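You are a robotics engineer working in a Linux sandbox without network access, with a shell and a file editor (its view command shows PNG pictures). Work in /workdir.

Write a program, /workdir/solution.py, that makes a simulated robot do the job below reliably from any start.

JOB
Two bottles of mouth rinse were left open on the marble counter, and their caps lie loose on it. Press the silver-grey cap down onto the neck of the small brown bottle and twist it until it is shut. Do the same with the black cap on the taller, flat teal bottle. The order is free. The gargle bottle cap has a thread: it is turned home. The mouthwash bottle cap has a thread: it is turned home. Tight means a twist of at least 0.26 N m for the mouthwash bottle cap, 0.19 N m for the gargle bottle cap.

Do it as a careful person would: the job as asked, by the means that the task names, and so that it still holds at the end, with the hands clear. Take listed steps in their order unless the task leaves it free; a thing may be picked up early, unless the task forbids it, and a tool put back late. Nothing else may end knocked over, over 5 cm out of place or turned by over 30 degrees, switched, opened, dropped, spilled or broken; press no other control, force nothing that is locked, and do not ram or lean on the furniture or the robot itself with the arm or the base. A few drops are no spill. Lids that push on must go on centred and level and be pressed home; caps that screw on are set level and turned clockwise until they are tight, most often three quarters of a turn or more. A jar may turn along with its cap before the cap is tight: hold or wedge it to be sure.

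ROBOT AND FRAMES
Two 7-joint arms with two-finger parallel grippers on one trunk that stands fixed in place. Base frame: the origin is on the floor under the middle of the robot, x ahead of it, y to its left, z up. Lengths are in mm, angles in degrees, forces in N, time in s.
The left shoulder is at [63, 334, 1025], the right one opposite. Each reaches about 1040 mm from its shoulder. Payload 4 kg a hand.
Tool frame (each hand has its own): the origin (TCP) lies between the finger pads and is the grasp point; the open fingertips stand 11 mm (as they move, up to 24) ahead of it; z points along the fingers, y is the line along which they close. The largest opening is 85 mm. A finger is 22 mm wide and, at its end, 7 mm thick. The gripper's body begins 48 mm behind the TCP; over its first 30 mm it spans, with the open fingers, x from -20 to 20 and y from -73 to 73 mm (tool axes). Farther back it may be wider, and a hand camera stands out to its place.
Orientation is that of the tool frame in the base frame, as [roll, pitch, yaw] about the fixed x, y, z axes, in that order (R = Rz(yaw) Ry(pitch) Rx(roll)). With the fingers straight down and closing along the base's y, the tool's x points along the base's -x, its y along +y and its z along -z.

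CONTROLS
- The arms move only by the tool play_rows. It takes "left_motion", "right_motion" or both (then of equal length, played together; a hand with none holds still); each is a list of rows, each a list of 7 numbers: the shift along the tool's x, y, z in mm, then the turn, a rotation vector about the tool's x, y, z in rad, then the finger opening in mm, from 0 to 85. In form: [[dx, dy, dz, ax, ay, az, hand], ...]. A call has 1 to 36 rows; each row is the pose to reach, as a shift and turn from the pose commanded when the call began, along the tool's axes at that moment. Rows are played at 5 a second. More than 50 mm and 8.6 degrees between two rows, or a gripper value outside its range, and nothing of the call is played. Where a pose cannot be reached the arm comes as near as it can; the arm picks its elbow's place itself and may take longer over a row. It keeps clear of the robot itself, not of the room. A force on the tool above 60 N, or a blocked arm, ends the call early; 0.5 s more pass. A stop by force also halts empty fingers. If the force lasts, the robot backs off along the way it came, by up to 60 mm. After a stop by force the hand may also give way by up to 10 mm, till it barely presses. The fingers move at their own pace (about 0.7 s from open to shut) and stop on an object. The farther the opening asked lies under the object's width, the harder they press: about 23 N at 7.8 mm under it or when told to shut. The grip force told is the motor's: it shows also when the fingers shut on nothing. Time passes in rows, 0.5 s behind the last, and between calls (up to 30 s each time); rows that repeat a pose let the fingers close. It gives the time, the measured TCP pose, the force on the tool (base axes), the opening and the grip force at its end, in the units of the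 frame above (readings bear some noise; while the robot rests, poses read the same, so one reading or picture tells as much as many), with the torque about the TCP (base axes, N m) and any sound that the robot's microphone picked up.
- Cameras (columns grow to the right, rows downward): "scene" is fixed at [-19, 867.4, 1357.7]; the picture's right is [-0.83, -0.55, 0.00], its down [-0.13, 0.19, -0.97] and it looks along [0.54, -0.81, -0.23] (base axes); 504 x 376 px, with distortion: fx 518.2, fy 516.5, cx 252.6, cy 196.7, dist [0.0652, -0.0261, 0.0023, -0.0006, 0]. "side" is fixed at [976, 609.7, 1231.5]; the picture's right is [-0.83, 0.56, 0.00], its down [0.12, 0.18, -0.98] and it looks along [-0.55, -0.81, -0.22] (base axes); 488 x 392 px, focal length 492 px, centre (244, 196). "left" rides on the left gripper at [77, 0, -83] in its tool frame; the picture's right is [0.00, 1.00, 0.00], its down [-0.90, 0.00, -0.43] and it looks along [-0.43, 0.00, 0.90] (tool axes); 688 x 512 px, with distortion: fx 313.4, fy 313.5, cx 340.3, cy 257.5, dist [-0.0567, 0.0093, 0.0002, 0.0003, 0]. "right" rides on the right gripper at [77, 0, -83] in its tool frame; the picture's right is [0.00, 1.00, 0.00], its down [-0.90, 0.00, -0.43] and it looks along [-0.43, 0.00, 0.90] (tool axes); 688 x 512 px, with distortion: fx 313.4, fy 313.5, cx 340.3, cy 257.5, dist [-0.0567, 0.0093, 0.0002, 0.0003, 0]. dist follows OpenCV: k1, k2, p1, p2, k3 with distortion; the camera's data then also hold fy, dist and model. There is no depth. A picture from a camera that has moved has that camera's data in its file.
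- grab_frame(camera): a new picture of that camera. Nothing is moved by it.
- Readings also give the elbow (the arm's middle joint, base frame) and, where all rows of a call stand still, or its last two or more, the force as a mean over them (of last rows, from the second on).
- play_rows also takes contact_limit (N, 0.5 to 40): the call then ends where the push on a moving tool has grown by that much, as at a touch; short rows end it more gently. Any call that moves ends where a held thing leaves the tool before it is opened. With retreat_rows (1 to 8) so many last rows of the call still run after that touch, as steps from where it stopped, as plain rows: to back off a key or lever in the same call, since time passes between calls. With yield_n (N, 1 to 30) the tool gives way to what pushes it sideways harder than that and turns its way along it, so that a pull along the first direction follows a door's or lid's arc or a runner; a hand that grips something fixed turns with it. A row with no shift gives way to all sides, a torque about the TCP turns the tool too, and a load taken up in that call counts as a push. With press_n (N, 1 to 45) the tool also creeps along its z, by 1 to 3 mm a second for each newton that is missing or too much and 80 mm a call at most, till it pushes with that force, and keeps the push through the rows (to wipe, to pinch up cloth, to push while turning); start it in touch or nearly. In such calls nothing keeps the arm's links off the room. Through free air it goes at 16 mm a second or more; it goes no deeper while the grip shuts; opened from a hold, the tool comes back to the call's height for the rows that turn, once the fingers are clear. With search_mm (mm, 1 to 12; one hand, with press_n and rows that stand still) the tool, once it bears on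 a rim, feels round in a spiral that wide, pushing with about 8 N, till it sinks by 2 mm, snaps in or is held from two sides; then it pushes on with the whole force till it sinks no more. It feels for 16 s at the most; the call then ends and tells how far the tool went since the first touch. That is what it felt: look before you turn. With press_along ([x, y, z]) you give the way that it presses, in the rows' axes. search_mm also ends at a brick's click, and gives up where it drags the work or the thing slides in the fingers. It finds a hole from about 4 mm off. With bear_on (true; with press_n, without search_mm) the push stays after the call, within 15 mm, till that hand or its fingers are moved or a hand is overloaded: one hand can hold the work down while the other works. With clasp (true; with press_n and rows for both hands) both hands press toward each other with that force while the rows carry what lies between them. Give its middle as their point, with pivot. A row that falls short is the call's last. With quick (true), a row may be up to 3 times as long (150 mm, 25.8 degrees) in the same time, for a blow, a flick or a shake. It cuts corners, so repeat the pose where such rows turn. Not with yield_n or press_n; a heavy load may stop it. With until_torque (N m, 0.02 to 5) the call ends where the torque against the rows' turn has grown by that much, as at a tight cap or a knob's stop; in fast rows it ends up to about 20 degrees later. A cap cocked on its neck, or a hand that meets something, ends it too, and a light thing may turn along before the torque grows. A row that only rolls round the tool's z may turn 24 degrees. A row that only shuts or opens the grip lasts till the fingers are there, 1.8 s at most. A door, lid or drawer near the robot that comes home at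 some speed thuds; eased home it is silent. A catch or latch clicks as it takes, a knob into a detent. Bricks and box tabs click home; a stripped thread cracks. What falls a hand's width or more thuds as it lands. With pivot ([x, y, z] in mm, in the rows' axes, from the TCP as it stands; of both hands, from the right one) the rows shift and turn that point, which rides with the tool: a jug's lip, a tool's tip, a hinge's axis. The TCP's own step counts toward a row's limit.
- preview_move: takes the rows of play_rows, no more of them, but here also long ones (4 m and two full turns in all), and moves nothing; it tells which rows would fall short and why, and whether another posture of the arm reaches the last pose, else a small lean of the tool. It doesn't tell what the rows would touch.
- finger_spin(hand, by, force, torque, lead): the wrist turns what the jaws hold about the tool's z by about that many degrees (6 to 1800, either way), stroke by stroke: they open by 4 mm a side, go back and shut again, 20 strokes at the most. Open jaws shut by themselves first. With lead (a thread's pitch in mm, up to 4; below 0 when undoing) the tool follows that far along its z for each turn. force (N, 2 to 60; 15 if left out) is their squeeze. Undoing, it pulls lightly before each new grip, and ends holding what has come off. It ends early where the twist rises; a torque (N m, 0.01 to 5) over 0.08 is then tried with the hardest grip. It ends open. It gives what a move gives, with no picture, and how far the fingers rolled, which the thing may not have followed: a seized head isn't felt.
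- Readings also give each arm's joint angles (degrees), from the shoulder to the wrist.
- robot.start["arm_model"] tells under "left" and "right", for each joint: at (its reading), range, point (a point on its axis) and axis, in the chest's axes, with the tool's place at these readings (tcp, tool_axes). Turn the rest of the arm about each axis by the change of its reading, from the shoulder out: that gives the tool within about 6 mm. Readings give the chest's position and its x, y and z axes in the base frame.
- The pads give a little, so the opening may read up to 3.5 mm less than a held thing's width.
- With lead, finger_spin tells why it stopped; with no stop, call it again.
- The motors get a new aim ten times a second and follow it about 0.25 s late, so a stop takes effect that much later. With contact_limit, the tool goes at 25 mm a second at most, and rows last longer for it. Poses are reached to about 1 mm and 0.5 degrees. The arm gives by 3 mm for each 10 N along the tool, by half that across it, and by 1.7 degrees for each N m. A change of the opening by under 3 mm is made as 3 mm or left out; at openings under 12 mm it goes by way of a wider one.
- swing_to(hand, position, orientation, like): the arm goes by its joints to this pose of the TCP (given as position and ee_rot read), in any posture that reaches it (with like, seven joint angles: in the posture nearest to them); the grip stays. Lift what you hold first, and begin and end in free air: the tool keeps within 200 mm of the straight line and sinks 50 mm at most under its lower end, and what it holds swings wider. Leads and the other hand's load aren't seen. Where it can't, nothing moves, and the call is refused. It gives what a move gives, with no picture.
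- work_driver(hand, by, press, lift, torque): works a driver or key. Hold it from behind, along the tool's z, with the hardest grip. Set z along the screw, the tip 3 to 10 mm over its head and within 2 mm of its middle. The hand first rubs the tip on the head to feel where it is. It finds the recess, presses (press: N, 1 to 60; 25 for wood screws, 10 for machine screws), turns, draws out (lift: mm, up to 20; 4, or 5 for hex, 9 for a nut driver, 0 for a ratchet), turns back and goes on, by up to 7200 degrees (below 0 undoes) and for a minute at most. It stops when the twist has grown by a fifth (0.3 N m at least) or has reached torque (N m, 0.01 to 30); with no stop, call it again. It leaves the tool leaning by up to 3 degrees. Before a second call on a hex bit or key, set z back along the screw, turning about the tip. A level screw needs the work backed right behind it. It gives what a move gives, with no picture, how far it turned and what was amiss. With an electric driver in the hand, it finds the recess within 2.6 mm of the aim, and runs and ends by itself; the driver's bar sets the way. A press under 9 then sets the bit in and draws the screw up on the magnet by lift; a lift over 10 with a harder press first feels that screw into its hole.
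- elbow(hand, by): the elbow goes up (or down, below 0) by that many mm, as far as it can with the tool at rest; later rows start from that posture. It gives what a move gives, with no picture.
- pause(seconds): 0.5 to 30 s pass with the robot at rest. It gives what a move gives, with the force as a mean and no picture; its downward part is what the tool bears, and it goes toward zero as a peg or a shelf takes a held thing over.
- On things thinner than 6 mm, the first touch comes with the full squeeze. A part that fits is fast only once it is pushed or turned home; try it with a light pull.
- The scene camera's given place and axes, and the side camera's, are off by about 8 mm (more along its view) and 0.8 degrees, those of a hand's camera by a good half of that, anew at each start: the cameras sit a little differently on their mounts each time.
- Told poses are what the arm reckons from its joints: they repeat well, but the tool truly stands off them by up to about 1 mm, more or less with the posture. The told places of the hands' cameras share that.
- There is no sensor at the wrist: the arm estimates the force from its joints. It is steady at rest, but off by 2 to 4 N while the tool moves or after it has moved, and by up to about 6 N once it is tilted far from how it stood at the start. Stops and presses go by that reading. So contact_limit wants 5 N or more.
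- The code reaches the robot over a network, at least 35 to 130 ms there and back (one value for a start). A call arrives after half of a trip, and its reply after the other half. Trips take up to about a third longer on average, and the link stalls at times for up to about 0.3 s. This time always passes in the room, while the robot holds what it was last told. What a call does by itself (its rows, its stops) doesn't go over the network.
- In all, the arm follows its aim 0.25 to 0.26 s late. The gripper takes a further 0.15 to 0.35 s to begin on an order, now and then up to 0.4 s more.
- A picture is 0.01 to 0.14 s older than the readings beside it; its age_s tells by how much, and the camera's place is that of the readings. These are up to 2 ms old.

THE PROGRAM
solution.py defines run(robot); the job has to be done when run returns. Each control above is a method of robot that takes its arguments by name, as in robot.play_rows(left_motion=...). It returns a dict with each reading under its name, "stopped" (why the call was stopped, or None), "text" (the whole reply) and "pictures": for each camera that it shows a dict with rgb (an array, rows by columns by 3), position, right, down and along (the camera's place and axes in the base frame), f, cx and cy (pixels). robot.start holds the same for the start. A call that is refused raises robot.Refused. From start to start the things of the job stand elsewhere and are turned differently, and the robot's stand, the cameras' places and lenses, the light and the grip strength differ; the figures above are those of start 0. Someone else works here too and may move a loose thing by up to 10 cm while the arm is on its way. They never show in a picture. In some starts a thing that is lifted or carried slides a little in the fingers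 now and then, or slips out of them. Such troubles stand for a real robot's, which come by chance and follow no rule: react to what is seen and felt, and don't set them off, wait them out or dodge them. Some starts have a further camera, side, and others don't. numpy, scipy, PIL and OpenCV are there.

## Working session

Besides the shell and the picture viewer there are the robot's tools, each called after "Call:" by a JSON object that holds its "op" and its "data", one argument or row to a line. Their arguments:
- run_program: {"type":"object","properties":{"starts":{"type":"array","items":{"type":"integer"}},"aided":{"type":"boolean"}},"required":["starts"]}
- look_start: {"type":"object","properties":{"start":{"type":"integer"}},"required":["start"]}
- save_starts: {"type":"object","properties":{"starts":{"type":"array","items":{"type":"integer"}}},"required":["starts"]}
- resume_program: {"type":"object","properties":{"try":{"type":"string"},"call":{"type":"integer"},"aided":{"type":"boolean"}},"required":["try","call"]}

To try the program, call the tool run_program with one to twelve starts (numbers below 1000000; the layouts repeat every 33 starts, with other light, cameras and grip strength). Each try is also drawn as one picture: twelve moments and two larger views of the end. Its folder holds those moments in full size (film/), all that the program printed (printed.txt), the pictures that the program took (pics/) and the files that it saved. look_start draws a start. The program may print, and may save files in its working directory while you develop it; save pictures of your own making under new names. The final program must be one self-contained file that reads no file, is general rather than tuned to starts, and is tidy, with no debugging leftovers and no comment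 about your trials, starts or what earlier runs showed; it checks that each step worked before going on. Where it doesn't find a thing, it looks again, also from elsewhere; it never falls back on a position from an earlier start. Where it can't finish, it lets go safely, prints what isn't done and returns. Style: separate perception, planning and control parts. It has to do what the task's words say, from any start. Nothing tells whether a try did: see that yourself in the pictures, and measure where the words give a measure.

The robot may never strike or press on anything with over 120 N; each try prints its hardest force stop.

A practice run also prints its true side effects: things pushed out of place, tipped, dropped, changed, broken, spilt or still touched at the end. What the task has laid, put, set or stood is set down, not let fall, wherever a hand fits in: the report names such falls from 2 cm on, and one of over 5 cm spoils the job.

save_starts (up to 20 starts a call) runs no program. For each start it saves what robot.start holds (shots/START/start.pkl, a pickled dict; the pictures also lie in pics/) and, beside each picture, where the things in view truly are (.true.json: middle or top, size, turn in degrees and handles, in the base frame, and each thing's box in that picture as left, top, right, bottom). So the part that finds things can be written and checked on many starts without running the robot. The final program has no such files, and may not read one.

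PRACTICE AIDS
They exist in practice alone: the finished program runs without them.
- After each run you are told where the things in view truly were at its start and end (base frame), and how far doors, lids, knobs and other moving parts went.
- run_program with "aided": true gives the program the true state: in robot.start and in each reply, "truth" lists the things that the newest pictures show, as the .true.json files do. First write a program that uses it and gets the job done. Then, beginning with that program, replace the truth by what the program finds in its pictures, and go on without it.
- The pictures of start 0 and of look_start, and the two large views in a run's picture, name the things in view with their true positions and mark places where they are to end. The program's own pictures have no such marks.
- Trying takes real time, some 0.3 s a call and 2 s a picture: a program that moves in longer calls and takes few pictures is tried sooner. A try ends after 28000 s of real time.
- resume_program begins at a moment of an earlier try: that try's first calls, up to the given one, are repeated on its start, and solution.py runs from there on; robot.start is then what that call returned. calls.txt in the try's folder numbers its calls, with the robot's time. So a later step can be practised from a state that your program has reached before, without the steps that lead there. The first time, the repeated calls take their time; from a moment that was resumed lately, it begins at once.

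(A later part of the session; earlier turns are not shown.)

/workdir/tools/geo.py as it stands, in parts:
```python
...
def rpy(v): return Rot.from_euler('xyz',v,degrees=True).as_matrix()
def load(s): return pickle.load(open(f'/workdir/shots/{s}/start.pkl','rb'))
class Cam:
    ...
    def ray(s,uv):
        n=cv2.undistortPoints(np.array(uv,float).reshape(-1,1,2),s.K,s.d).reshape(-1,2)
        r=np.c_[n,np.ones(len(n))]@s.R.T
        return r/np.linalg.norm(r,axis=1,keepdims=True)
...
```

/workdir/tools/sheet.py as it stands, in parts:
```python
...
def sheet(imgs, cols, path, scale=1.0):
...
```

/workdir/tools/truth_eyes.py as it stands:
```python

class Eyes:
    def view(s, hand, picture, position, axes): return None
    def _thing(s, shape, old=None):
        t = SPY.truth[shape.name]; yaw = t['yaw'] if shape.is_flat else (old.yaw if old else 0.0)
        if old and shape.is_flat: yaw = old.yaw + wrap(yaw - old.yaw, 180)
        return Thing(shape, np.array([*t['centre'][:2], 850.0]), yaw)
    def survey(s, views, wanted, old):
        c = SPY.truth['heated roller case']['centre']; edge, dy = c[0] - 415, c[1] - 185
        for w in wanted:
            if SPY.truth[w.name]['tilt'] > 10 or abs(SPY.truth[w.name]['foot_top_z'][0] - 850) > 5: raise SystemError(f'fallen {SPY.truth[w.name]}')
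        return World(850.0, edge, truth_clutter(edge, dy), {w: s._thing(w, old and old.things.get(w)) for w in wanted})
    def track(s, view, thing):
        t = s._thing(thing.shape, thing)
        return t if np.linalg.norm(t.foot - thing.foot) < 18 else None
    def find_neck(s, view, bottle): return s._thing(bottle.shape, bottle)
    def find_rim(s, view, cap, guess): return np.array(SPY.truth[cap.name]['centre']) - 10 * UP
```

Call:
{"op": "run_program", "data": {
  "starts": [0,3,4,5,6,7,8,9],
  "aided": true
}}

```text
start 0: the program crashed; ended at 47 s after 22 calls; force stops 0; side effects: none; picture: runs/012_start0/film.png
truly, at the start (base frame, mm): gargle bottle middle [781.0, 68.0, 904.0], turned 112.0 degrees; mouthwash bottle middle [781.0, -56.0, 945.0], turned -97.0 degrees
truly, at the end (base frame, mm): gargle bottle middle [781.0, 68.0, 904.0], turned 112.0 degrees; mouthwash bottle middle [781.0, -56.0, 945.0], turned -97.0 degrees; developer bottle pump middle [745.0, -415.0, 1044.0], slid to -0.0 (shut 0.0, open 12.0); developer bottle middle [750.0, -415.0, 934.0], turned -90.0 degrees; mouthwash bottle cap middle [700.0, -170.0, 860.0], turned 180.0 degrees; gargle bottle cap middle [710.0, 170.0, 860.0], turned 180.0 degrees; face towel middle [762.0, 403.0, 853.0], its own corners [[663.0, 506.0, 853.0], [657.0, 309.0, 853.0], [856.0, 302.0, 853.0], [862.0, 500.0, 853.0]], 100% lying open; heated roller middle [800.0, 225.0, 881.0], turned 180.0 degrees
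truly, parts that move: developer bottle pump slides from 0 (shut) to 12 (open) mm: -0 at the start, -0 to -0 on the way, -0 at the end; roller case button slides from 0 (shut) to 2 (open) mm: -0 at the start, -0 to -0 on the way, -0 at the end; roller case lid turns from 0 (shut) to 100 (open) degrees: -0 at the start, -0 to -0 on the way, -0 at the end; wax warmer dial turns from 0 (shut) to 180 (open) degrees: 0 at the start, 0 to 0 on the way, 0 at the end; straightener arm turns from 0 (shut) to 9 (open) degrees: 9 at the start, 9 to 9 on the way, 9 at the end; facial steamer switch turns from -7 (shut) to 7 (open) degrees: -7 at the start, -7 to -7 on the way, -7 at the end; kettle lid turns from 0 (shut) to 82 (open) degrees: -0 at the start, -0 to -0 on the way, -0 at the end; straightener heat switch slides from 0 (shut) to 20 (open) mm: 0 at the start, 0 to 0 on the way, 0 at the end
Traceback (most recent call last):
  File "solution.py", line 1019, in run
    _run(SPY)
    ~~~~^^^^^
  File "solution.py", line 977, in run
    Worker(robot).work()
    ~~~~~~~~~~~~~~~~~~^^
  File "solution.py", line 965, in work
    self.survey()
    ~~~~~~~~~~~^^
  File "solution.py", line 811, in survey
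    self.world = self.eyes.survey(views, wanted, self.world)
                 ~~~~~~~~~~~~~~~~^^^^^^^^^^^^^^^^^^^^^^^^^^^
  File "solution.py", line 237, in survey
    c = SPY.truth['heated roller case']['centre']; edge, dy = c[0] - 415, c[1] - 185
        ~~~~~~~~~^^^^^^^^^^^^^^^^^^^^^^
KeyError: 'heated roller case'

start 3: the program ran to its end; ended at 467 s after 256 calls; force stops 0; side effects: none; picture: runs/012_start3/film.png
truly, at the start (base frame, mm): gargle bottle middle [787.0, 106.0, 904.0], turned 69.0 degrees; mouthwash bottle middle [773.0, -53.0, 945.0], turned 105.0 degrees; developer bottle pump middle [695.0, -415.0, 1044.0], slid to -0.0 (shut 0.0, open 12.0); mouthwash bottle cap middle [650.0, -170.0, 860.0], turned 180.0 degrees; developer bottle middle [700.0, -415.0, 934.0], turned -90.0 degrees
truly, at the end (base frame, mm): gargle bottle middle [788.0, 106.0, 904.0], turned 69.0 degrees; mouthwash bottle middle [774.0, -51.0, 945.0], turned 110.0 degrees; developer bottle pump middle [695.0, -415.0, 1044.0], slid to -0.0 (shut 0.0, open 12.0); developer bottle middle [700.0, -415.0, 934.0], turned -90.0 degrees; face towel middle [712.0, 403.0, 853.0], its own corners [[613.0, 506.0, 853.0], [607.0, 309.0, 853.0], [806.0, 302.0, 853.0], [812.0, 500.0, 853.0]], 100% lying open; heated roller middle [750.0, 225.0, 881.0], turned 180.0 degrees; mouthwash bottle cap middle [774.0, -51.0, 1050.0], turned -66.0 degrees; gargle bottle cap middle [788.0, 106.0, 968.0], turned -124.0 degrees; straightener arm middle [816.0, -265.0, 897.0], turned to 9.0 degrees (shut 0.0, open 9.0); gargling cup middle [690.0, -575.0, 895.0], turned 180.0 degrees
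truly, parts that move: developer bottle pump slides from 0 (shut) to 12 (open) mm: -0 at the start, -0 to -0 on the way, -0 at the end; straightener arm turns from 0 (shut) to 9 (open) degrees: 9 at the start, 9 to 9 on the way, 9 at the end; roller case button slides from 0 (shut) to 2 (open) mm: -0 at the start, -0 to -0 on the way, -0 at the end; roller case lid turns from 0 (shut) to 100 (open) degrees: -0 at the start, -0 to -0 on the way, -0 at the end; facial steamer switch turns from -7 (shut) to 7 (open) degrees: -7 at the start, -7 to -7 on the way, -7 at the end; wax warmer dial turns from 0 (shut) to 180 (open) degrees: 0 at the start, 0 to 0 on the way, 0 at the end; towel warmer button slides from 0 (shut) to 2 (open) mm: -0 at the start, -0 to -0 on the way, -0 at the end; kettle lid turns from 0 (shut) to 82 (open) degrees: -0 at the start, -0 to -0 on the way, -0 at the end

start 4: the program ran to its end; ended at 563 s after 335 calls; force stops 0; side effects: none; picture: runs/012_start4/film.png
truly, at the start (base frame, mm): gargle bottle middle [763.0, 73.0, 904.0], turned -46.0 degrees; mouthwash bottle middle [762.0, -49.0, 945.0], turned 124.0 degrees; developer bottle pump middle [695.0, -415.0, 1044.0], slid to -0.0 (shut 0.0, open 12.0); mouthwash bottle cap middle [650.0, -170.0, 860.0], turned 180.0 degrees; developer bottle middle [700.0, -415.0, 934.0], turned -90.0 degrees
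truly, at the end (base frame, mm): gargle bottle middle [784.0, 107.0, 904.0], turned -58.0 degrees; mouthwash bottle middle [762.0, -49.0, 945.0], turned 136.0 degrees; developer bottle pump middle [695.0, -415.0, 1044.0], slid to -0.0 (shut 0.0, open 12.0); developer bottle middle [700.0, -415.0, 934.0], turned -90.0 degrees; face towel middle [712.0, 403.0, 853.0], its own corners [[613.0, 506.0, 853.0], [607.0, 309.0, 853.0], [806.0, 302.0, 853.0], [812.0, 500.0, 853.0]], 100% lying open; mouthwash bottle cap middle [762.0, -49.0, 1050.0], turned -108.0 degrees; heated roller middle [750.0, 225.0, 881.0], turned 180.0 degrees; gargle bottle cap middle [784.0, 107.0, 968.0], turned -113.0 degrees; straightener arm middle [816.0, -265.0, 897.0], turned to 9.0 degrees (shut 0.0, open 9.0); gargling cup middle [690.0, -575.0, 895.0], turned 180.0 degrees
truly, parts that move: developer bottle pump slides from 0 (shut) to 12 (open) mm: -0 at the start, -0 to -0 on the way, -0 at the end; straightener arm turns from 0 (shut) to 9 (open) degrees: 9 at the start, 9 to 9 on the way, 9 at the end; roller case button slides from 0 (shut) to 2 (open) mm: -0 at the start, -0 to -0 on the way, -0 at the end; roller case lid turns from 0 (shut) to 100 (open) degrees: -0 at the start, -0 to -0 on the way, -0 at the end; facial steamer switch turns from -7 (shut) to 7 (open) degrees: -7 at the start, -7 to -7 on the way, -7 at the end; wax warmer dial turns from 0 (shut) to 180 (open) degrees: 0 at the start, 0 to 0 on the way, 0 at the end; towel warmer button slides from 0 (shut) to 2 (open) mm: -0 at the start, -0 to -0 on the way, -0 at the end; straightener heat switch slides from 0 (shut) to 20 (open) mm: 0 at the start, 0 to 0 on the way, 0 at the end
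the gargle bottle isn't where it was; looking again

start 5: the program crashed; ended at 45 s after 22 calls; force stops 0; side effects: none; picture: runs/012_start5/film.png
truly, at the start (base frame, mm): gargle bottle middle [766.0, 103.0, 904.0], turned 7.0 degrees; mouthwash bottle middle [816.0, -85.0, 945.0], turned 151.0 degrees
truly, at the end (base frame, mm): gargle bottle middle [766.0, 103.0, 904.0], turned 7.0 degrees; mouthwash bottle middle [816.0, -85.0, 945.0], turned 151.0 degrees; developer bottle pump middle [745.0, -415.0, 1044.0], slid to -0.0 (shut 0.0, open 12.0); developer bottle middle [750.0, -415.0, 934.0], turned -90.0 degrees; mouthwash bottle cap middle [700.0, -170.0, 860.0], turned 180.0 degrees; gargle bottle cap middle [710.0, 170.0, 860.0], turned 180.0 degrees; face towel middle [762.0, 403.0, 853.0], its own corners [[663.0, 506.0, 853.0], [657.0, 309.0, 853.0], [856.0, 302.0, 853.0], [862.0, 500.0, 853.0]], 100% lying open; heated roller middle [800.0, 225.0, 881.0], turned 180.0 degrees
truly, parts that move: developer bottle pump slides from 0 (shut) to 12 (open) mm: -0 at the start, -0 to -0 on the way, -0 at the end; roller case button slides from 0 (shut) to 2 (open) mm: -0 at the start, -0 to -0 on the way, -0 at the end; roller case lid turns from 0 (shut) to 100 (open) degrees: -0 at the start, -0 to -0 on the way, -0 at the end; wax warmer dial turns from 0 (shut) to 180 (open) degrees: 0 at the start, 0 to 0 on the way, 0 at the end; straightener arm turns from 0 (shut) to 9 (open) degrees: 9 at the start, 9 to 9 on the way, 9 at the end; facial steamer switch turns from -7 (shut) to 7 (open) degrees: -7 at the start, -7 to -7 on the way, -7 at the end; straightener heat switch slides from 0 (shut) to 20 (open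) mm: 0 at the start, 0 to 0 on the way, 0 at the end
Traceback (most recent call last):
  File "solution.py", line 1019, in run
    _run(SPY)
    ~~~~^^^^^
  File "solution.py", line 977, in run
    Worker(robot).work()
    ~~~~~~~~~~~~~~~~~~^^
  File "solution.py", line 965, in work
    self.survey()
    ~~~~~~~~~~~^^
  File "solution.py", line 811, in survey
    self.world = self.eyes.survey(views, wanted, self.world)
                 ~~~~~~~~~~~~~~~~^^^^^^^^^^^^^^^^^^^^^^^^^^^
  File "solution.py", line 237, in survey
    c = SPY.truth['heated roller case']['centre']; edge, dy = c[0] - 415, c[1] - 185
        ~~~~~~~~~^^^^^^^^^^^^^^^^^^^^^^
KeyError: 'heated roller case'

start 6: the program ran to its end; ended at 587 s after 355 calls; force stops 0; side effects: none; picture: runs/012_start6/film.png
truly, at the start (base frame, mm): gargle bottle middle [788.0, 15.0, 904.0], turned -119.0 degrees; mouthwash bottle middle [756.0, -115.0, 945.0], turned 89.0 degrees; mouthwash bottle cap middle [650.0, -220.0, 860.0], turned 180.0 degrees; developer bottle pump middle [694.0, -465.0, 1044.0], slid to -0.0 (shut 0.0, open 12.0); gargle bottle cap middle [660.0, 120.0, 860.0], turned 180.0 degrees
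truly, at the end (base frame, mm): gargle bottle middle [790.0, 15.0, 904.0], turned -119.0 degrees; mouthwash bottle middle [756.0, -115.0, 945.0], turned 98.0 degrees; developer bottle pump middle [694.0, -465.0, 1044.0], slid to -0.0 (shut 0.0, open 12.0); mouthwash bottle cap middle [756.0, -115.0, 1050.0], turned -132.0 degrees; developer bottle middle [700.0, -465.0, 934.0], turned -90.0 degrees; face towel middle [712.0, 353.0, 853.0], its own corners [[613.0, 456.0, 853.0], [607.0, 259.0, 853.0], [806.0, 252.0, 853.0], [812.0, 450.0, 853.0]], 100% lying open; heated roller middle [750.0, 175.0, 881.0], turned 180.0 degrees; straightener arm middle [816.0, -315.0, 897.0], turned to 9.0 degrees (shut 0.0, open 9.0)
truly, parts that move: developer bottle pump slides from 0 (shut) to 12 (open) mm: -0 at the start, -0 to -0 on the way, -0 at the end; straightener arm turns from 0 (shut) to 9 (open) degrees: 9 at the start, 9 to 9 on the way, 9 at the end; roller case button slides from 0 (shut) to 2 (open) mm: -0 at the start, -0 to -0 on the way, -0 at the end; roller case lid turns from 0 (shut) to 100 (open) degrees: -0 at the start, -0 to -0 on the way, -0 at the end; wax warmer dial turns from 0 (shut) to 180 (open) degrees: 0 at the start, 0 to 0 on the way, 0 at the end; towel warmer button slides from 0 (shut) to 2 (open) mm: -0 at the start, -0 to -0 on the way, -0 at the end; facial steamer switch turns from -7 (shut) to 7 (open) degrees: -7 at the start, -7 to -7 on the way, -7 at the end; straightener heat switch slides from 0 (shut) to 20 (open) mm: 0 at the start, 0 to 0 on the way, 0 at the end

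start 7: the program ran to its end; ended at 486 s after 285 calls; force stops 0; side effects: none; picture: runs/012_start7/film.png
truly, at the start (base frame, mm): gargle bottle middle [767.0, 64.0, 904.0], turned -44.0 degrees; mouthwash bottle middle [753.0, -89.0, 945.0], turned 167.0 degrees; gargle bottle cap middle [660.0, 120.0, 860.0], turned 180.0 degrees
truly, at the end (base frame, mm): gargle bottle middle [709.0, 104.0, 904.0], turned -43.0 degrees; mouthwash bottle middle [755.0, -87.0, 945.0], turned 167.0 degrees; developer bottle pump middle [694.0, -465.0, 1044.0], slid to -0.0 (shut 0.0, open 12.0); developer bottle middle [700.0, -465.0, 934.0], turned -90.0 degrees; gargle bottle cap middle [709.0, 104.0, 968.0], turned -78.0 degrees; mouthwash bottle cap middle [755.0, -87.0, 1050.0], turned -65.0 degrees; face towel middle [712.0, 353.0, 853.0], its own corners [[613.0, 456.0, 853.0], [607.0, 259.0, 853.0], [806.0, 252.0, 853.0], [812.0, 450.0, 853.0]], 100% lying open; heated roller middle [750.0, 175.0, 881.0], turned 180.0 degrees; straightener arm middle [816.0, -315.0, 897.0], turned to 9.0 degrees (shut 0.0, open 9.0)
truly, parts that move: developer bottle pump slides from 0 (shut) to 12 (open) mm: -0 at the start, -0 to -0 on the way, -0 at the end; straightener arm turns from 0 (shut) to 9 (open) degrees: 9 at the start, 9 to 9 on the way, 9 at the end; roller case button slides from 0 (shut) to 2 (open) mm: -0 at the start, -0 to -0 on the way, -0 at the end; roller case lid turns from 0 (shut) to 100 (open) degrees: -0 at the start, -0 to -0 on the way, -0 at the end; wax warmer dial turns from 0 (shut) to 180 (open) degrees: 0 at the start, 0 to 0 on the way, 0 at the end; towel warmer button slides from 0 (shut) to 2 (open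) mm: -0 at the start, -0 to -0 on the way, -0 at the end; facial steamer switch turns from -7 (shut) to 7 (open) degrees: -7 at the start, -7 to -7 on the way, -7 at the end; kettle lid turns from 0 (shut) to 82 (open) degrees: -0 at the start, -0 to -0 on the way, -0 at the end
the gargle bottle isn't where it was; looking again

start 8: the program ran to its end; ended at 768 s after 467 calls; force stops 1, the hardest at 60 N; side effects: none; picture: runs/012_start8/film.png
truly, at the start (base frame, mm): gargle bottle middle [745.0, 66.0, 904.0], turned 105.0 degrees; mouthwash bottle middle [744.0, -113.0, 945.0], turned -106.0 degrees; gargle bottle cap middle [660.0, 170.0, 860.0], turned 180.0 degrees; heated roller middle [750.0, 225.0, 881.0], turned 180.0 degrees
truly, at the end (base frame, mm): gargle bottle middle [680.0, 9.0, 904.0], turned 120.0 degrees; mouthwash bottle middle [746.0, -112.0, 945.0], turned -106.0 degrees; developer bottle pump middle [695.0, -415.0, 1044.0], slid to -0.0 (shut 0.0, open 12.0); developer bottle middle [700.0, -415.0, 934.0], turned -90.0 degrees; mouthwash bottle cap middle [746.0, -112.0, 1050.0], turned -52.0 degrees; face towel middle [712.0, 403.0, 853.0], its own corners [[613.0, 506.0, 853.0], [607.0, 309.0, 853.0], [806.0, 302.0, 853.0], [812.0, 500.0, 853.0]], 100% lying open; heated roller middle [750.0, 225.0, 881.0], turned 180.0 degrees; gargle bottle cap middle [680.0, 9.0, 968.0], turned -95.0 degrees; straightener arm middle [816.0, -265.0, 897.0], turned to 9.0 degrees (shut 0.0, open 9.0); gargling cup middle [690.0, -575.0, 895.0], turned 180.0 degrees
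truly, parts that move: developer bottle pump slides from 0 (shut) to 12 (open) mm: -0 at the start, -0 to -0 on the way, -0 at the end; straightener arm turns from 0 (shut) to 9 (open) degrees: 9 at the start, 9 to 9 on the way, 9 at the end; roller case button slides from 0 (shut) to 2 (open) mm: -0 at the start, -0 to -0 on the way, -0 at the end; roller case lid turns from 0 (shut) to 100 (open) degrees: -0 at the start, -0 to -0 on the way, -0 at the end; facial steamer switch turns from -7 (shut) to 7 (open) degrees: -7 at the start, -7 to -7 on the way, -7 at the end; wax warmer dial turns from 0 (shut) to 180 (open) degrees: 0 at the start, 0 to 0 on the way, 0 at the end; kettle lid turns from 0 (shut) to 82 (open) degrees: -0 at the start, -0 to -0 on the way, -0 at the end; kettle switch turns from 0 (shut) to 14 (open) degrees: 0 at the start, 0 to 0 on the way, 0 at the end
the gargle bottle isn't where it was; looking again
the right hand was stopped: stopped in row 10 (right hand): the force on the tool passed its limit at 60 N (the readings are from after the stop) (hand on the other arm); the commanded pose is now the measured one; looking again

start 9: the program ran to its end; ended at 405 s after 251 calls; force stops 0; side effects: none; picture: runs/012_start9/film.png
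truly, at the start (base frame, mm): gargle bottle middle [782.0, 71.0, 904.0], turned -98.0 degrees; mouthwash bottle middle [748.0, -107.0, 945.0], turned 131.0 degrees; gargle bottle cap middle [660.0, 170.0, 860.0], turned 180.0 degrees
truly, at the end (base frame, mm): gargle bottle middle [783.0, 70.0, 904.0], turned -99.0 degrees; mouthwash bottle middle [737.0, -97.0, 945.0], turned 143.0 degrees; developer bottle pump middle [695.0, -415.0, 1044.0], slid to -0.0 (shut 0.0, open 12.0); developer bottle middle [700.0, -415.0, 934.0], turned -90.0 degrees; mouthwash bottle cap middle [737.0, -97.0, 1050.0], turned -93.0 degrees; face towel middle [712.0, 403.0, 853.0], its own corners [[613.0, 506.0, 853.0], [607.0, 309.0, 853.0], [806.0, 302.0, 853.0], [812.0, 500.0, 853.0]], 100% lying open; heated roller middle [750.0, 225.0, 881.0], turned 180.0 degrees; straightener arm middle [816.0, -265.0, 897.0], turned to 9.0 degrees (shut 0.0, open 9.0); gargling cup middle [690.0, -575.0, 895.0], turned 180.0 degrees; gargle bottle cap middle [783.0, 70.0, 968.0], turned -121.0 degrees
truly, parts that move: developer bottle pump slides from 0 (shut) to 12 (open) mm: -0 at the start, -0 to -0 on the way, -0 at the end; straightener arm turns from 0 (shut) to 9 (open) degrees: 9 at the start, 9 to 9 on the way, 9 at the end; roller case button slides from 0 (shut) to 2 (open) mm: -0 at the start, -0 to -0 on the way, -0 at the end; roller case lid turns from 0 (shut) to 100 (open) degrees: -0 at the start, -0 to -0 on the way, -0 at the end; facial steamer switch turns from -7 (shut) to 7 (open) degrees: -7 at the start, -7 to -7 on the way, -7 at the end; wax warmer dial turns from 0 (shut) to 180 (open) degrees: 0 at the start, 0 to 0 on the way, 0 at the end; towel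 warmer button slides from 0 (shut) to 2 (open) mm: -0 at the start, -0 to -0 on the way, -0 at the end; kettle lid turns from 0 (shut) to 82 (open) degrees: -0 at the start, -0 to -0 on the way, -0 at the end
```

```bash
cd /workdir && python3 - <<'E'
import json
L=json.load(open('tools/layouts.json')); L['0']['edge']=590; json.dump(L,open('tools/layouts.json','w'))
E
sed -i "s/c = SPY.truth\['heated roller case'\]\['centre'\]; edge, dy = c\[0\] - 415, c\[1\] - 185/c = SPY.truth['developer bottle']['centre']; edge, dy = c[0] - 160, c[1] + 415/" tools/truth_eyes.py
cat >> tools/geo.py <<'E'
def shots(run):
    out=[]; f=open(f'/workdir/runs/{run}/shots.pkls','rb')
    while True:
        try: e=pickle.load(f)
        except Exception: return out
        out.append(e)
def rgb(e): return cv2.imdecode(e['pic']['png'],1)
def T(e,name):
    for t in e['truth'] or []:
        if t['name']==name: return t
E
cat > tools/slide.py <<'E'
import sys; sys.path.insert(0,'/workdir/tools')
from geo import *
np.set_printoptions(precision=0,suppress=True,linewidth=200)
for run in sys.argv[1:]:
    print(run); line=''
    for e in shots(run):
        h=e['cam']; st=e['state']; w=st[h+'_gripper_width']
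        if st[h+'_gripper_force']<10 or 'screw' in e['tag']: 
            if line: print('  ',line); line=''
            continue
        n='gargle bottle' if w>48 else 'mouthwash bottle' if w>38 else None
        p=np.array(st[h+'_position']); R=rpy(st[h+'_ee_rot'])
        c=[t for t in e['truth'] if (t['name']==n if n else t['name'].endswith('bottle cap'))]
        if not c: continue
        t=min(c,key=lambda t:np.linalg.norm(t['centre']-p)); 
        line+=f" {e['n']}:{t['name'][0] if n else 'C'}{(t['centre']-p)@R}t{t['tilt']}"
E
python3 tools/slide.py 012_start{3,4,6,7,8,9} | sed 's/\.//g;s/  */ /g'; grep -n -B4 -A6 '>>> the right' runs/012_start8/log.txt | cut -c1-220
```

```text
012_start3
 40:g[-2 -1 7]t0 43:g[-3 0 7]t0 46:g[-3 0 7]t0
 53:g[-2 0 8]t0
 71:C[-0 0 16]t1 74:C[-1 0 16]t0 77:C[-1 -1 16]t0
 104:g[-2 0 7]t0 107:g[-2 -0 8]t0 110:g[-2 0 7]t0
 156:m[-38 -0 16]t1 159:m[-38 0 16]t1 162:m[-38 -0 16]t0
 170:m[-37 -1 16]t0
 188:C[ 0 0 16]t0 191:C[ 0 -0 16]t0 194:C[ 1 0 16]t0
 222:m[-35 -0 14]t1 225:m[-34 -0 14]t0 228:m[-34 -0 14]t1
012_start4
 73:g[-3 0 7]t0 76:g[-3 1 7]t0 79:g[-2 0 6]t0
 86:g[-3 -0 7]t0
 104:C[-1 0 16]t0 107:C[-1 0 16]t0 110:C[-0 -0 16]t0
 135:g[-2 0 6]t0 138:g[-14 0 -7]t0 141:g[-14 0 -7]t0
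 187:C[-0 0 17]t1 190:C[ 0 0 17]t1 193:C[ 0 1 17]t0
 239:m[-37 0 18]t0 242:m[-42 -0 19]t1 245:m[-42 -1 19]t1
 253:m[-32 -1 16]t0
 271:C[ 0 -0 15]t1 274:C[ 0 -0 15]t1 277:C[ 0 -0 16]t1
 301:m[-32 0 15]t0 304:m[-32 -0 15]t0 307:m[-32 -0 15]t0
012_start6
 40:g[-1 1 7]t0 43:g[-2 1 7]t0 46:g[-2 1 6]t0
 53:g[-1 1 7]t0
 71:C[-0 -1 16]t1 74:C[ 0 -1 16]t0 77:C[ 0 -1 16]t0
 104:g[-1 1 7]t1 107:g[-1 1 7]t1 110:g[-2 1 8]t1
 156:m[-42 -1 27]t1 159:m[-43 -0 26]t0 162:m[-42 0 27]t0
 208:m[-37 -0 16]t1 211:m[-38 -0 17]t0 214:m[-37 0 16]t0
 221:m[-37 -0 17]t0
 239:C[-0 0 16]t1 242:C[ 0 0 16]t0 245:C[ 1 0 16]t0
 269:m[-37 0 17]t1 272:m[-37 0 17]t0 275:m[-37 0 17]t0
 321:m[-38 0 39]t0 324:m[-38 0 39]t0 327:m[-39 1 39]t0
012_start7
 73:g[-15 -0 9]t1 76:g[-15 0 9]t0 79:g[-14 0 9]t0
 86:g[-15 -0 10]t0
 104:C[ 1 -1 16]t0 107:C[ 1 -1 16]t0 110:C[ 1 -1 16]t0
 138:g[-15 -1 9]t1 141:g[-16 -1 9]t0 144:g[-15 -1 9]t0
 190:m[-38 -1 16]t1 193:m[-38 -1 15]t1 196:m[-38 -2 16]t1
 203:m[-38 -1 17]t0
 221:C[ 1 0 16]t1 224:C[ 1 -1 16]t0 227:C[ 1 -0 16]t0
 251:m[-37 -2 17]t0 254:m[-38 -3 17]t0 257:m[-38 -3 17]t0
012_start8
 73:g[-2 0 6]t0 76:g[-2 -0 6]t0 79:g[-2 0 5]t0
 86:g[-2 -0 6]t0
 104:C[ 0 -0 15]t0 107:C[-0 0 15]t1 110:C[ 1 0 15]t1
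 135:g[-2 -0 6]t0 138:g[-1 -0 7]t0 141:g[-2 -0 6]t0
 187:m[-43 -0 26]t1 190:m[-44 -0 26]t0 193:m[-43 -0 26]t1 196:m[-43 -0 26]t0
 242:m[-37 0 16]t0 245:m[-38 0 16]t0 248:m[-37 0 17]t1
 256:m[-38 0 16]t0
 270:m[-32 -0 14]t1
 316:m[-38 -0 16]t0 319:m[-37 0 16]t0 322:m[-37 -0 17]t0
 329:m[-37 1 16]t0
 347:C[-1 -1 16]t0 350:C[-0 -0 16]t1 353:C[-0 -0 16]t1
 378:m[-37 -0 16]t0 381:m[-37 0 16]t0 384:m[-37 -0 16]t0
 430:m[-38 0 40]t1 433:m[-38 -0 40]t1 436:m[-37 0 40]t0 439:m[-38 0 40]t1
012_start9
 40:g[-2 1 6]t0 43:g[-2 2 6]t0 46:g[-2 1 6]t0
 54:g[-2 2 7]t0
 72:C[ 1 -1 17]t0 75:C[ 0 -0 16]t0 78:C[ 0 -0 16]t0
 102:g[-2 2 7]t0 105:g[-2 1 7]t0 108:g[-2 1 7]t0
 154:m[-38 0 17]t0 157:m[-37 0 16]t0 160:m[-38 0 17]t0
 168:m[-38 -0 17]t0
 186:C[ 0 -1 15]t2 189:C[ 0 -0 15]t2 192:C[ 0 -1 14]t2
 217:m[-38 0 16]t0 220:m[-54 1 1]t2 223:m[-54 0 0]t2
192-258 430s take/set_fingers r  p [ 500.  -320.2 1180.7] F [ 0.6 -3.   0. ] Mz 0.19 w 62.4 j [-10 -10 -10 104  -2  46   1] 
193-259 434s take/follow r  p [ 649.2 -170.  1068.7] F [-1.5  0.3  0. ] Mz 0.06 w 62.4 j [ 10  47 -18  32  13 102 -74] 
194-261 take/aim PIC right g[680,9,904]y120t0 m[616,-262,945]y159t0 mC[650,-170,860]y180t0 gC[680,9,968]y-95t0
195-262 437s take/follow r  p [ 652.5 -168.7  963.6] F [ 0.5 -0.8  0.3] Mz -0.08 w 62.4 j [ 10  48 -16  49  13  86 -76] ['stops so far: 1, the hardest at 60 N', 'stopped in row 10 (right hand): the force on the tool pass
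196:>>> the right hand was stopped: stopped in row 10 (right hand): the force on the tool passed its limit at 60 N (the readings are from after the stop) (hand on the other arm); the commanded pose is now the measured on
197-263 438s withdraw/set_fingers r  p [ 651.6 -167.5  964.2] F [ 0.5 -1.4  0.8] Mz 0.06 w 62.4 j [ 10  48 -16  50  12  85 -76] ['stops so far: 1, the hardest at 60 N']
198-264 441s withdraw/follow r  p [ 651.5 -168.  1070.6] F [ 1.3 -2.  -0.1] Mz -0.03 w 62.4 j [ 11  47 -15  32  12 102 -74] ['stops so far: 1, the hardest at 60 N']
199-265 444s withdraw/follow r  p [ 500.1 -319.9 1180.1] F [-0.4 -2.5  2.3] Mz 0.08 w 62.4 j [ -8 -10  -8 104  -1  46   0] ['stops so far: 1, the hardest at 60 N']
200-266 445s withdraw/swing r  p [ 500.4 -319.6 1179.9] F [-0.2 -2.8  2.1] Mz 0.06 w 62.4 j [ -8 -10  -8 103  -1  46  -1] ['stops so far: 1, the hardest at 60 N']
201-267 447s withdraw/set_fingers r  p [ 500.2 -319.6 1179.9] F [ 0.  -2.8  2. ] Mz 0.18 w 85.1 j [ -8 -10  -8 104  -1  46   0] ['stops so far: 1, the hardest at 60 N']
202-268 449s withdraw/set_down l {'contact_limit': 10.0} p [ 607.6 -258.4  984.6] F [1.5 1.  2.2] Mz -0.09 w 41.9 j [ 71  55  17  85 -57 -44  24] ['stops so far: 1, the hardest at 60 N']
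```

```bash
cd /workdir && grep -E '^(21[5-9]|22[0-6]) ' runs/012_start9/log.txt | cut -c1-250; grep -E '^(13[3-9]|14[0-3]) ' runs/012_start4/log.txt | cut -c1-200;  grep -E '^(23[7-9]|24[0-9]) ' runs/012_start4/log.txt | cut -c1-200; for s in 4 7 8; do grep -B8 ">>> the garg" runs/012_start$s/log.txt | cut -c1-130 | tail -7; done
```

```text
215 351s carry l  p [606.1 -79.9 993.1] F [-0.4 -6.2 -6.6] Mz 0.94 w 41.6 j [ 61  47   3 101 -69 -64  30] 
217 carry PIC left g[783,70,904]y-99t0 m[615,-80,953]y-180t0 mC[616,-80,1059]y-56t0 gC[783,70,968]y-121t0
218 355s carry l  p [ 741.  -101.   999.4] F [-2.3 -3.7  2.4] Mz 0.37 w 41.6 j [ 23  49  -7  94  19 -43  -6] 
220 carry PIC left g[783,70,904]y-99t0 m[734,-96,946]y143t2 mC[737,-97,1051]y-93t2 gC[783,70,968]y-121t0
221 358s carry/set_down l {'contact_limit': 10.0} p [ 741.2 -100.5  999.2] F [-0.4 -4.1 -2.1] Mz 0.47 w 41.6 j [ 22  49  -7  94  19 -44  -6] ["stopped in row 7 (left hand): the force on the tool changed by as much as was asked; the commanded pose now
223 carry/set_down PIC left g[783,70,904]y-99t0 m[735,-95,946]y143t2 mC[738,-97,1051]y-93t2 gC[783,70,968]y-121t0
224 361s carry/set_down/set_fingers l  p [ 741.  -100.2  998.6] F [-1.  -4.6 -0.5] Mz 0.7 w 50.9 j [ 22  49  -7  94  19 -43  -6] 
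225 362s carry/set_down l  p [ 741.4 -101.6  984.7] F [-0.8 -3.7 -2.5] Mz 0.47 w 50.9 j [ 23  51  -7  94  18 -45  -5] 
226 364s withdraw/set_fingers l  p [ 741.1 -101.6  983.8] F [-0.8 -3.9 -1.9] Mz 0.5 w 84.8 j [ 23  51  -7  94  18 -46  -5] 
133 237s carry r  p [634.1  78.4 913.8] F [ 0.9  4.5 -3.5] Mz -0.65 w 52.4 j [ 44  54  -3 112 -28 -68   9] 
135 carry PIC right g[640,80,911]y-51t0 m[762,-49,945]y124t0 gC[641,80,975]y-106t0 mC[650,-170,860]y180t0
136 242s carry r  p [792.9 110.6 916.5] F [-0.4  3.9  2.6] Mz -0.76 w 52.9 j [ 36  62   0  82 -21 -45  12] 
138 carry PIC right g[784,107,904]y-58t0 m[762,-49,945]y124t0 gC[784,107,968]y-113t0 mC[650,-170,860]y180t0
139 245s carry/set_down r {'contact_limit': 10.0} p [792.9 110.5 916.5] F [0.6 3.8 1.1] Mz -0.68 w 52.9 j [ 37  62   1  82 -21 -45  12] ["stopped in row 6 (right hand): the force on the tool changed b
141 carry/set_down PIC right g[784,107,904]y-58t0 m[762,-49,945]y124t0 gC[784,107,968]y-113t0 mC[650,-170,860]y180t0
142 248s carry/set_down/set_fingers r  p [792.8 110.5 916. ] F [ 0.5  3.  -1.3] Mz -0.49 w 62.8 j [ 36  62   0  82 -21 -45  12] 
143 249s carry/set_down r  p [792.7 110.7 906.9] F [-0.2  5.   0.7] Mz -0.96 w 62.8 j [ 36  63   0  82 -21 -46  12] 
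237 392s shift/carry l  p [755.  -43.9 992.9] F [-1.2 -2.2 -4.7] Mz 0.36 w 42.8 j [ 16  49  -7  96  28 -46 -11] 
239 shift/carry PIC left g[784,107,904]y-58t0 m[763,-51,953]y132t0 gC[784,107,968]y-113t0 mC[629,-271,860]y-179t0
240 398s shift/carry l  p [ 610.3 -132.7  991.4] F [-1.1 -1.8 -3.6] Mz 0.43 w 41.6 j [ 26  44 -10 111  19 -55  -1] 
242 shift/carry PIC left g[784,107,904]y-58t0 m[618,-141,947]y126t1 mC[629,-271,860]y-179t0 gC[784,107,968]y-113t0
243 401s shift/carry/set_down l {'contact_limit': 10.0} p [ 610.1 -133.3  989.5] F [-2.1 -1.3  3.9] Mz 0.58 w 41.6 j [ 26  45 -10 111  19 -55  -1] 
245 shift/carry/set_down PIC left g[784,107,904]y-58t0 m[618,-142,945]y126t1 mC[629,-271,860]y-179t0 gC[784,107,968]y-113t0
246 404s shift/carry/set_down/set_fingers l  p [ 610.1 -133.2  989.7] F [-1.2 -1.6 -0.3] Mz 0.4 w 51.3 j [ 26  45 -10 111  19 -55  -1] 
247 405s shift/carry/set_down l  p [ 610.2 -132.2  979.5] F [-0.6 -1.8 -0.3] Mz 0.44 w 51.3 j [ 26  46 -10 112  19 -56  -1] 
249 aim PIC left g[784,107,904]y-58t0 m[618,-143,945]y126t0 mC[629,-271,860]y-179t0 gC[784,107,968]y-113t0
23 53s shift/take/swing r  p [ 620.1 -269.9 1170.3] F [ 1.1  4.  -1.7] Mz -0.69 w 85.1 j [ -6   6  -2 128  32 -37 -23] 
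24 54s shift/take/set_fingers r  p [ 620.  -270.  1170.5] F [ 1.3  4.  -1.7] Mz -0.68 w 85.1 j [ -6   6  -2 128  32 -37 -23] 
25 58s shift/take/follow r  p [ 673.8   88.6 1140.2] F [ 0.7  2.8 -1.8] Mz -0.71 w 85.1 j [ 55  42  -2  74 -87 -65  65] 
27 shift/take/aim PIC right g[763,73,904]y-46t0 m[762,-49,945]y124t0 gC[660,170,860]y180t0 mC[650,-170,860]y180t0
28 62s shift/take/follow r  p [675.1  88.4 931.6] F [ 1.3  2.3 -1.3] Mz -0.57 w 85.1 j [ 58  61   3  80 -79 -66  38] 
30 shift/take/aim PIC right g[798,114,904]y-48t0 m[762,-49,945]y124t0 gC[660,170,860]y180t0 mC[650,-170,860]y180t0
>>> the gargle bottle isn't where it was; looking again
23 53s shift/take/swing r  p [ 620.1 -269.7 1171. ] F [-1.6  0.4  1.9] Mz -0.27 w 85.3 j [ -5   6  -1 129  31 -38 -22] 
24 54s shift/take/set_fingers r  p [ 620.  -269.6 1169.7] F [-1.7 -0.2  1.8] Mz -0.25 w 85.3 j [ -5   6  -1 129  31 -38 -22] 
25 57s shift/take/follow r  p [ 682.2   34.5 1139.8] F [-2.1  2.   2.2] Mz -0.5 w 85.3 j [ 37  27  -1 104 -33 -35  25] 
27 shift/take/aim PIC right g[767,64,904]y-44t0 m[753,-89,945]y167t0 gC[660,120,860]y180t0 mC[650,-220,860]y180t0
28 61s shift/take/follow r  p [683.8  34.2 931.5] F [-0.4  0.6  1.3] Mz -0.28 w 85.3 j [ 36  52  -4 110 -21 -64   9] 
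30 shift/take/aim PIC right g[709,103,904]y-44t0 m[753,-89,945]y167t0 gC[660,120,860]y180t0 mC[650,-220,860]y180t0
>>> the gargle bottle isn't where it was; looking again
23 52s shift/take/swing r  p [ 619.6 -270.1 1170.1] F [ 2.6 -3.9  2.7] Mz 0.98 w 85.1 j [ -6   6  -2 129  31 -38 -22] 
24 53s shift/take/set_fingers r  p [ 619.6 -270.2 1170.3] F [ 2.6 -4.   2.8] Mz 1.0 w 85.1 j [ -6   6  -2 129  31 -38 -22] 
25 56s shift/take/follow r  p [ 666.7   21.1 1139.6] F [ 2.4 -3.8  1.4] Mz 0.83 w 85.1 j [ 25  24  -6 110  -1 -33   4] 
27 shift/take/aim PIC right g[745,66,904]y105t0 m[744,-113,945]y-106t0 gC[660,170,860]y180t0 mC[650,-170,860]y180t0
28 60s shift/take/follow r  p [668.6  20.9 932. ] F [ 3.2 -4.4  2.2] Mz 0.63 w 85.1 j [ 26  51  -5 116   1 -67   4] 
30 shift/take/aim PIC right g[680,10,904]y120t0 m[744,-113,945]y-106t0 gC[660,170,860]y180t0 mC[650,-170,860]y180t0
>>> the gargle bottle isn't where it was; looking again
```

```bash
cd /workdir
cat > tools/ba3.py <<'E'
import sys; sys.path.insert(0,'/workdir/tools')
from geo import *
from scipy.optimize import least_squares
import itertools
np.set_printoptions(precision=2,suppress=True,linewidth=160)
Rc=Rot.from_euler('xyz',[-25.5,0,90],degrees=True).as_matrix(); pc=np.array([77,0,-83.])
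sift=cv2.SIFT_create(2500,contrastThreshold=0.012)
for run in sys.argv[1:]:
    S=[e for e in shots(run) if e['tag']=='survey'][:6]
    V=[]
    for e in S:
        c=Cam(e['pic']); g=cv2.cvtColor(rgb(e),cv2.COLOR_RGB2GRAY)
        g=cv2.createCLAHE(2.0,(4,4)).apply(cv2.GaussianBlur(g,(0,0),0.7))
        m=np.full(g.shape,255,np.uint8); m[295:]=0
        k,d=sift.detectAndCompute(g,m); n=c.ray(np.array([p.pt for p in k]))@c.R
        h=e['cam']; P=np.array(e['state'][h+'_position']); R=rpy(e['state'][h+'_ee_rot'])
        V.append(dict(told=(c.p,c.R),tcp=(P+R@pc,R@Rc),n=n,d=d,h=int(h=='right')))
        V[-1]['mean']=((c.p+P+R@pc)/2,Rot.from_matrix([c.R,R@Rc]).mean().as_matrix())
        print('   ',R.T@(c.p-P),np.degrees(Rot.from_matrix((R@Rc).T@c.R).as_rotvec()),end=';')
    print()
    for mode in('told','tcp','mean'):
        def pose(v,x):
            p,R=v[mode]; q=x[6*v['h']:6*v['h']+6]
            return p+R@q[:3], R@Rot.from_rotvec(np.radians(q[3:])).as_matrix()
        def epi(a,b,ia,ib,x):
            pa,Ra=pose(V[a],x); pb,Rb=pose(V[b],x)
            ra=V[a]['n'][ia]@Ra.T; rb=V[b]['n'][ib]@Rb.T; t=pb-pa; t/=np.linalg.norm(t)
            return 313*(np.cross(ra,rb)@t)/np.sqrt(np.sum(np.cross(t,ra)**2,1)+np.sum(np.cross(t,rb)**2,1))
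        P=[]
        for a,b in itertools.combinations(range(len(V)),2):
            m=[x[0] for x in cv2.BFMatcher().knnMatch(V[a]['d'],V[b]['d'],2) if x[0].distance<0.8*x[1].distance]
            ia=np.array([x.queryIdx for x in m]);ib=np.array([x.trainIdx for x in m])
            ok=abs(epi(a,b,ia,ib,np.zeros(12)))<12; P.append((a,b,ia[ok],ib[ok]))
        x=np.zeros(12)
        for sc in (4,1,0.4):
            f=lambda x: np.r_[np.concatenate([epi(*p,x) for p in P if len(p[2])]), x/np.array([5,5,5,.5,.5,.5]*2)*0.3]
            r=least_squares(f,x,loss='cauchy',f_scale=sc); x=r.x
        print(run,mode,x,round(np.median(abs(r.fun)),3),len(r.fun))
E
python3 tools/ba3.py 012_start3 012_start5 012_start7
```

```text
    [ 77.45  -0.76 -83.11] [-0.12  0.   -0.07];    [ 77.41  -0.65 -83.45] [-0.06  0.05 -0.09];    [ 76.92  -0.52 -83.38] [-0.05  0.06 -0.1 ];    [ 76.76  -0.19 -83.04] [-0.07  0.   -0.02];    [ 76.83  -0.15 -83.12] [-0.1   0.02 -0.06];    [ 76.96   0.09 -82.79] [-0.09 -0.1  -0.02];
012_start3 told [ 0.04  0.02 -2.15 -0.39  0.04 -0.09  3.83  1.49 -7.34  0.17  0.31 -0.45] 0.234 2265
012_start3 tcp [-0.16 -0.77 -2.45 -0.46  0.03 -0.11  3.47  2.3  -6.48  0.22  0.31 -0.44] 0.26 2265
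012_start3 mean [-0.06 -0.4  -2.31 -0.43  0.04 -0.1   3.66  1.9  -6.9   0.2   0.31 -0.44] 0.24 2265
    [ 77.92  -0.41 -82.75] [ 0.07 -0.07 -0.06];    [ 77.87  -0.22 -83.01] [ 0.08 -0.03 -0.08];    [ 77.57  -0.75 -83.23] [ 0.03 -0.04 -0.01];    [ 77.1   -0.41 -82.91] [ 0.03 -0.07 -0.06];    [ 76.48  -0.28 -82.84] [ 0.09  0.01 -0.04];    [ 76.67  -0.11 -82.53] [ 0.07  0.04 -0.04];
012_start5 told [ 3.5   0.91  7.95 -0.07 -0.46  0.77 -4.03  1.75 -8.48 -0.05  0.23  0.52] 0.299 2581
012_start5 tcp [ 3.43 -1.69  7.33 -0.16 -0.58  1.08 -3.46  2.4  -8.08 -0.06  0.07  0.84] 0.283 2580
012_start5 mean [ 3.41 -0.37  7.62 -0.11 -0.52  0.93 -3.79  2.02 -8.35 -0.06  0.16  0.68] 0.277 2579
    [ 77.42   0.42 -83.14] [0.13 0.05 0.01];    [ 77.36   0.39 -83.31] [0.1  0.06 0.05];    [ 77.52   0.03 -82.85] [ 0.13 -0.07  0.04];    [ 76.91  -0.15 -82.79] [0.06 0.09 0.01];    [ 77.03  -0.25 -82.67] [0.13 0.08 0.1 ];    [ 77.16   0.07 -83.14] [-0.01  0.14  0.03];
012_start7 told [ 1.92 -2.58 -0.77 -0.5  -0.06  0.42  4.45  0.81  2.71  0.24 -0.44  0.04] 0.311 2263
012_start7 tcp [ 1.53 -1.94 -2.02 -0.42 -0.05  0.49  4.45 -0.13  1.19  0.07 -0.44  0.13] 0.288 2264
012_start7 mean [ 1.71 -2.23 -1.4  -0.46 -0.05  0.45  4.4   0.34  1.92  0.15 -0.43  0.09] 0.302 2263
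```

```bash
cd /workdir && cat > tools/v2.py <<'E'
import sys; sys.path.insert(0,'/workdir/tools')
from geo import *; from sheet import sheet
im=[]
for run in ('012_start3','012_start5'):
    S=[e for e in shots(run) if e['tag']=='survey'][:3]
    a=np.mean([rgb(e) for e in S],0)[295:465,90:610,::-1]
    a=(255*(a/255)**0.6).astype(np.uint8)
    im.append(cv2.resize(a,None,fx=3,fy=3,interpolation=cv2.INTER_CUBIC))
sheet(im,1,'view/a.png')
E
python3 tools/v2.py
```

```text
(no output)
```

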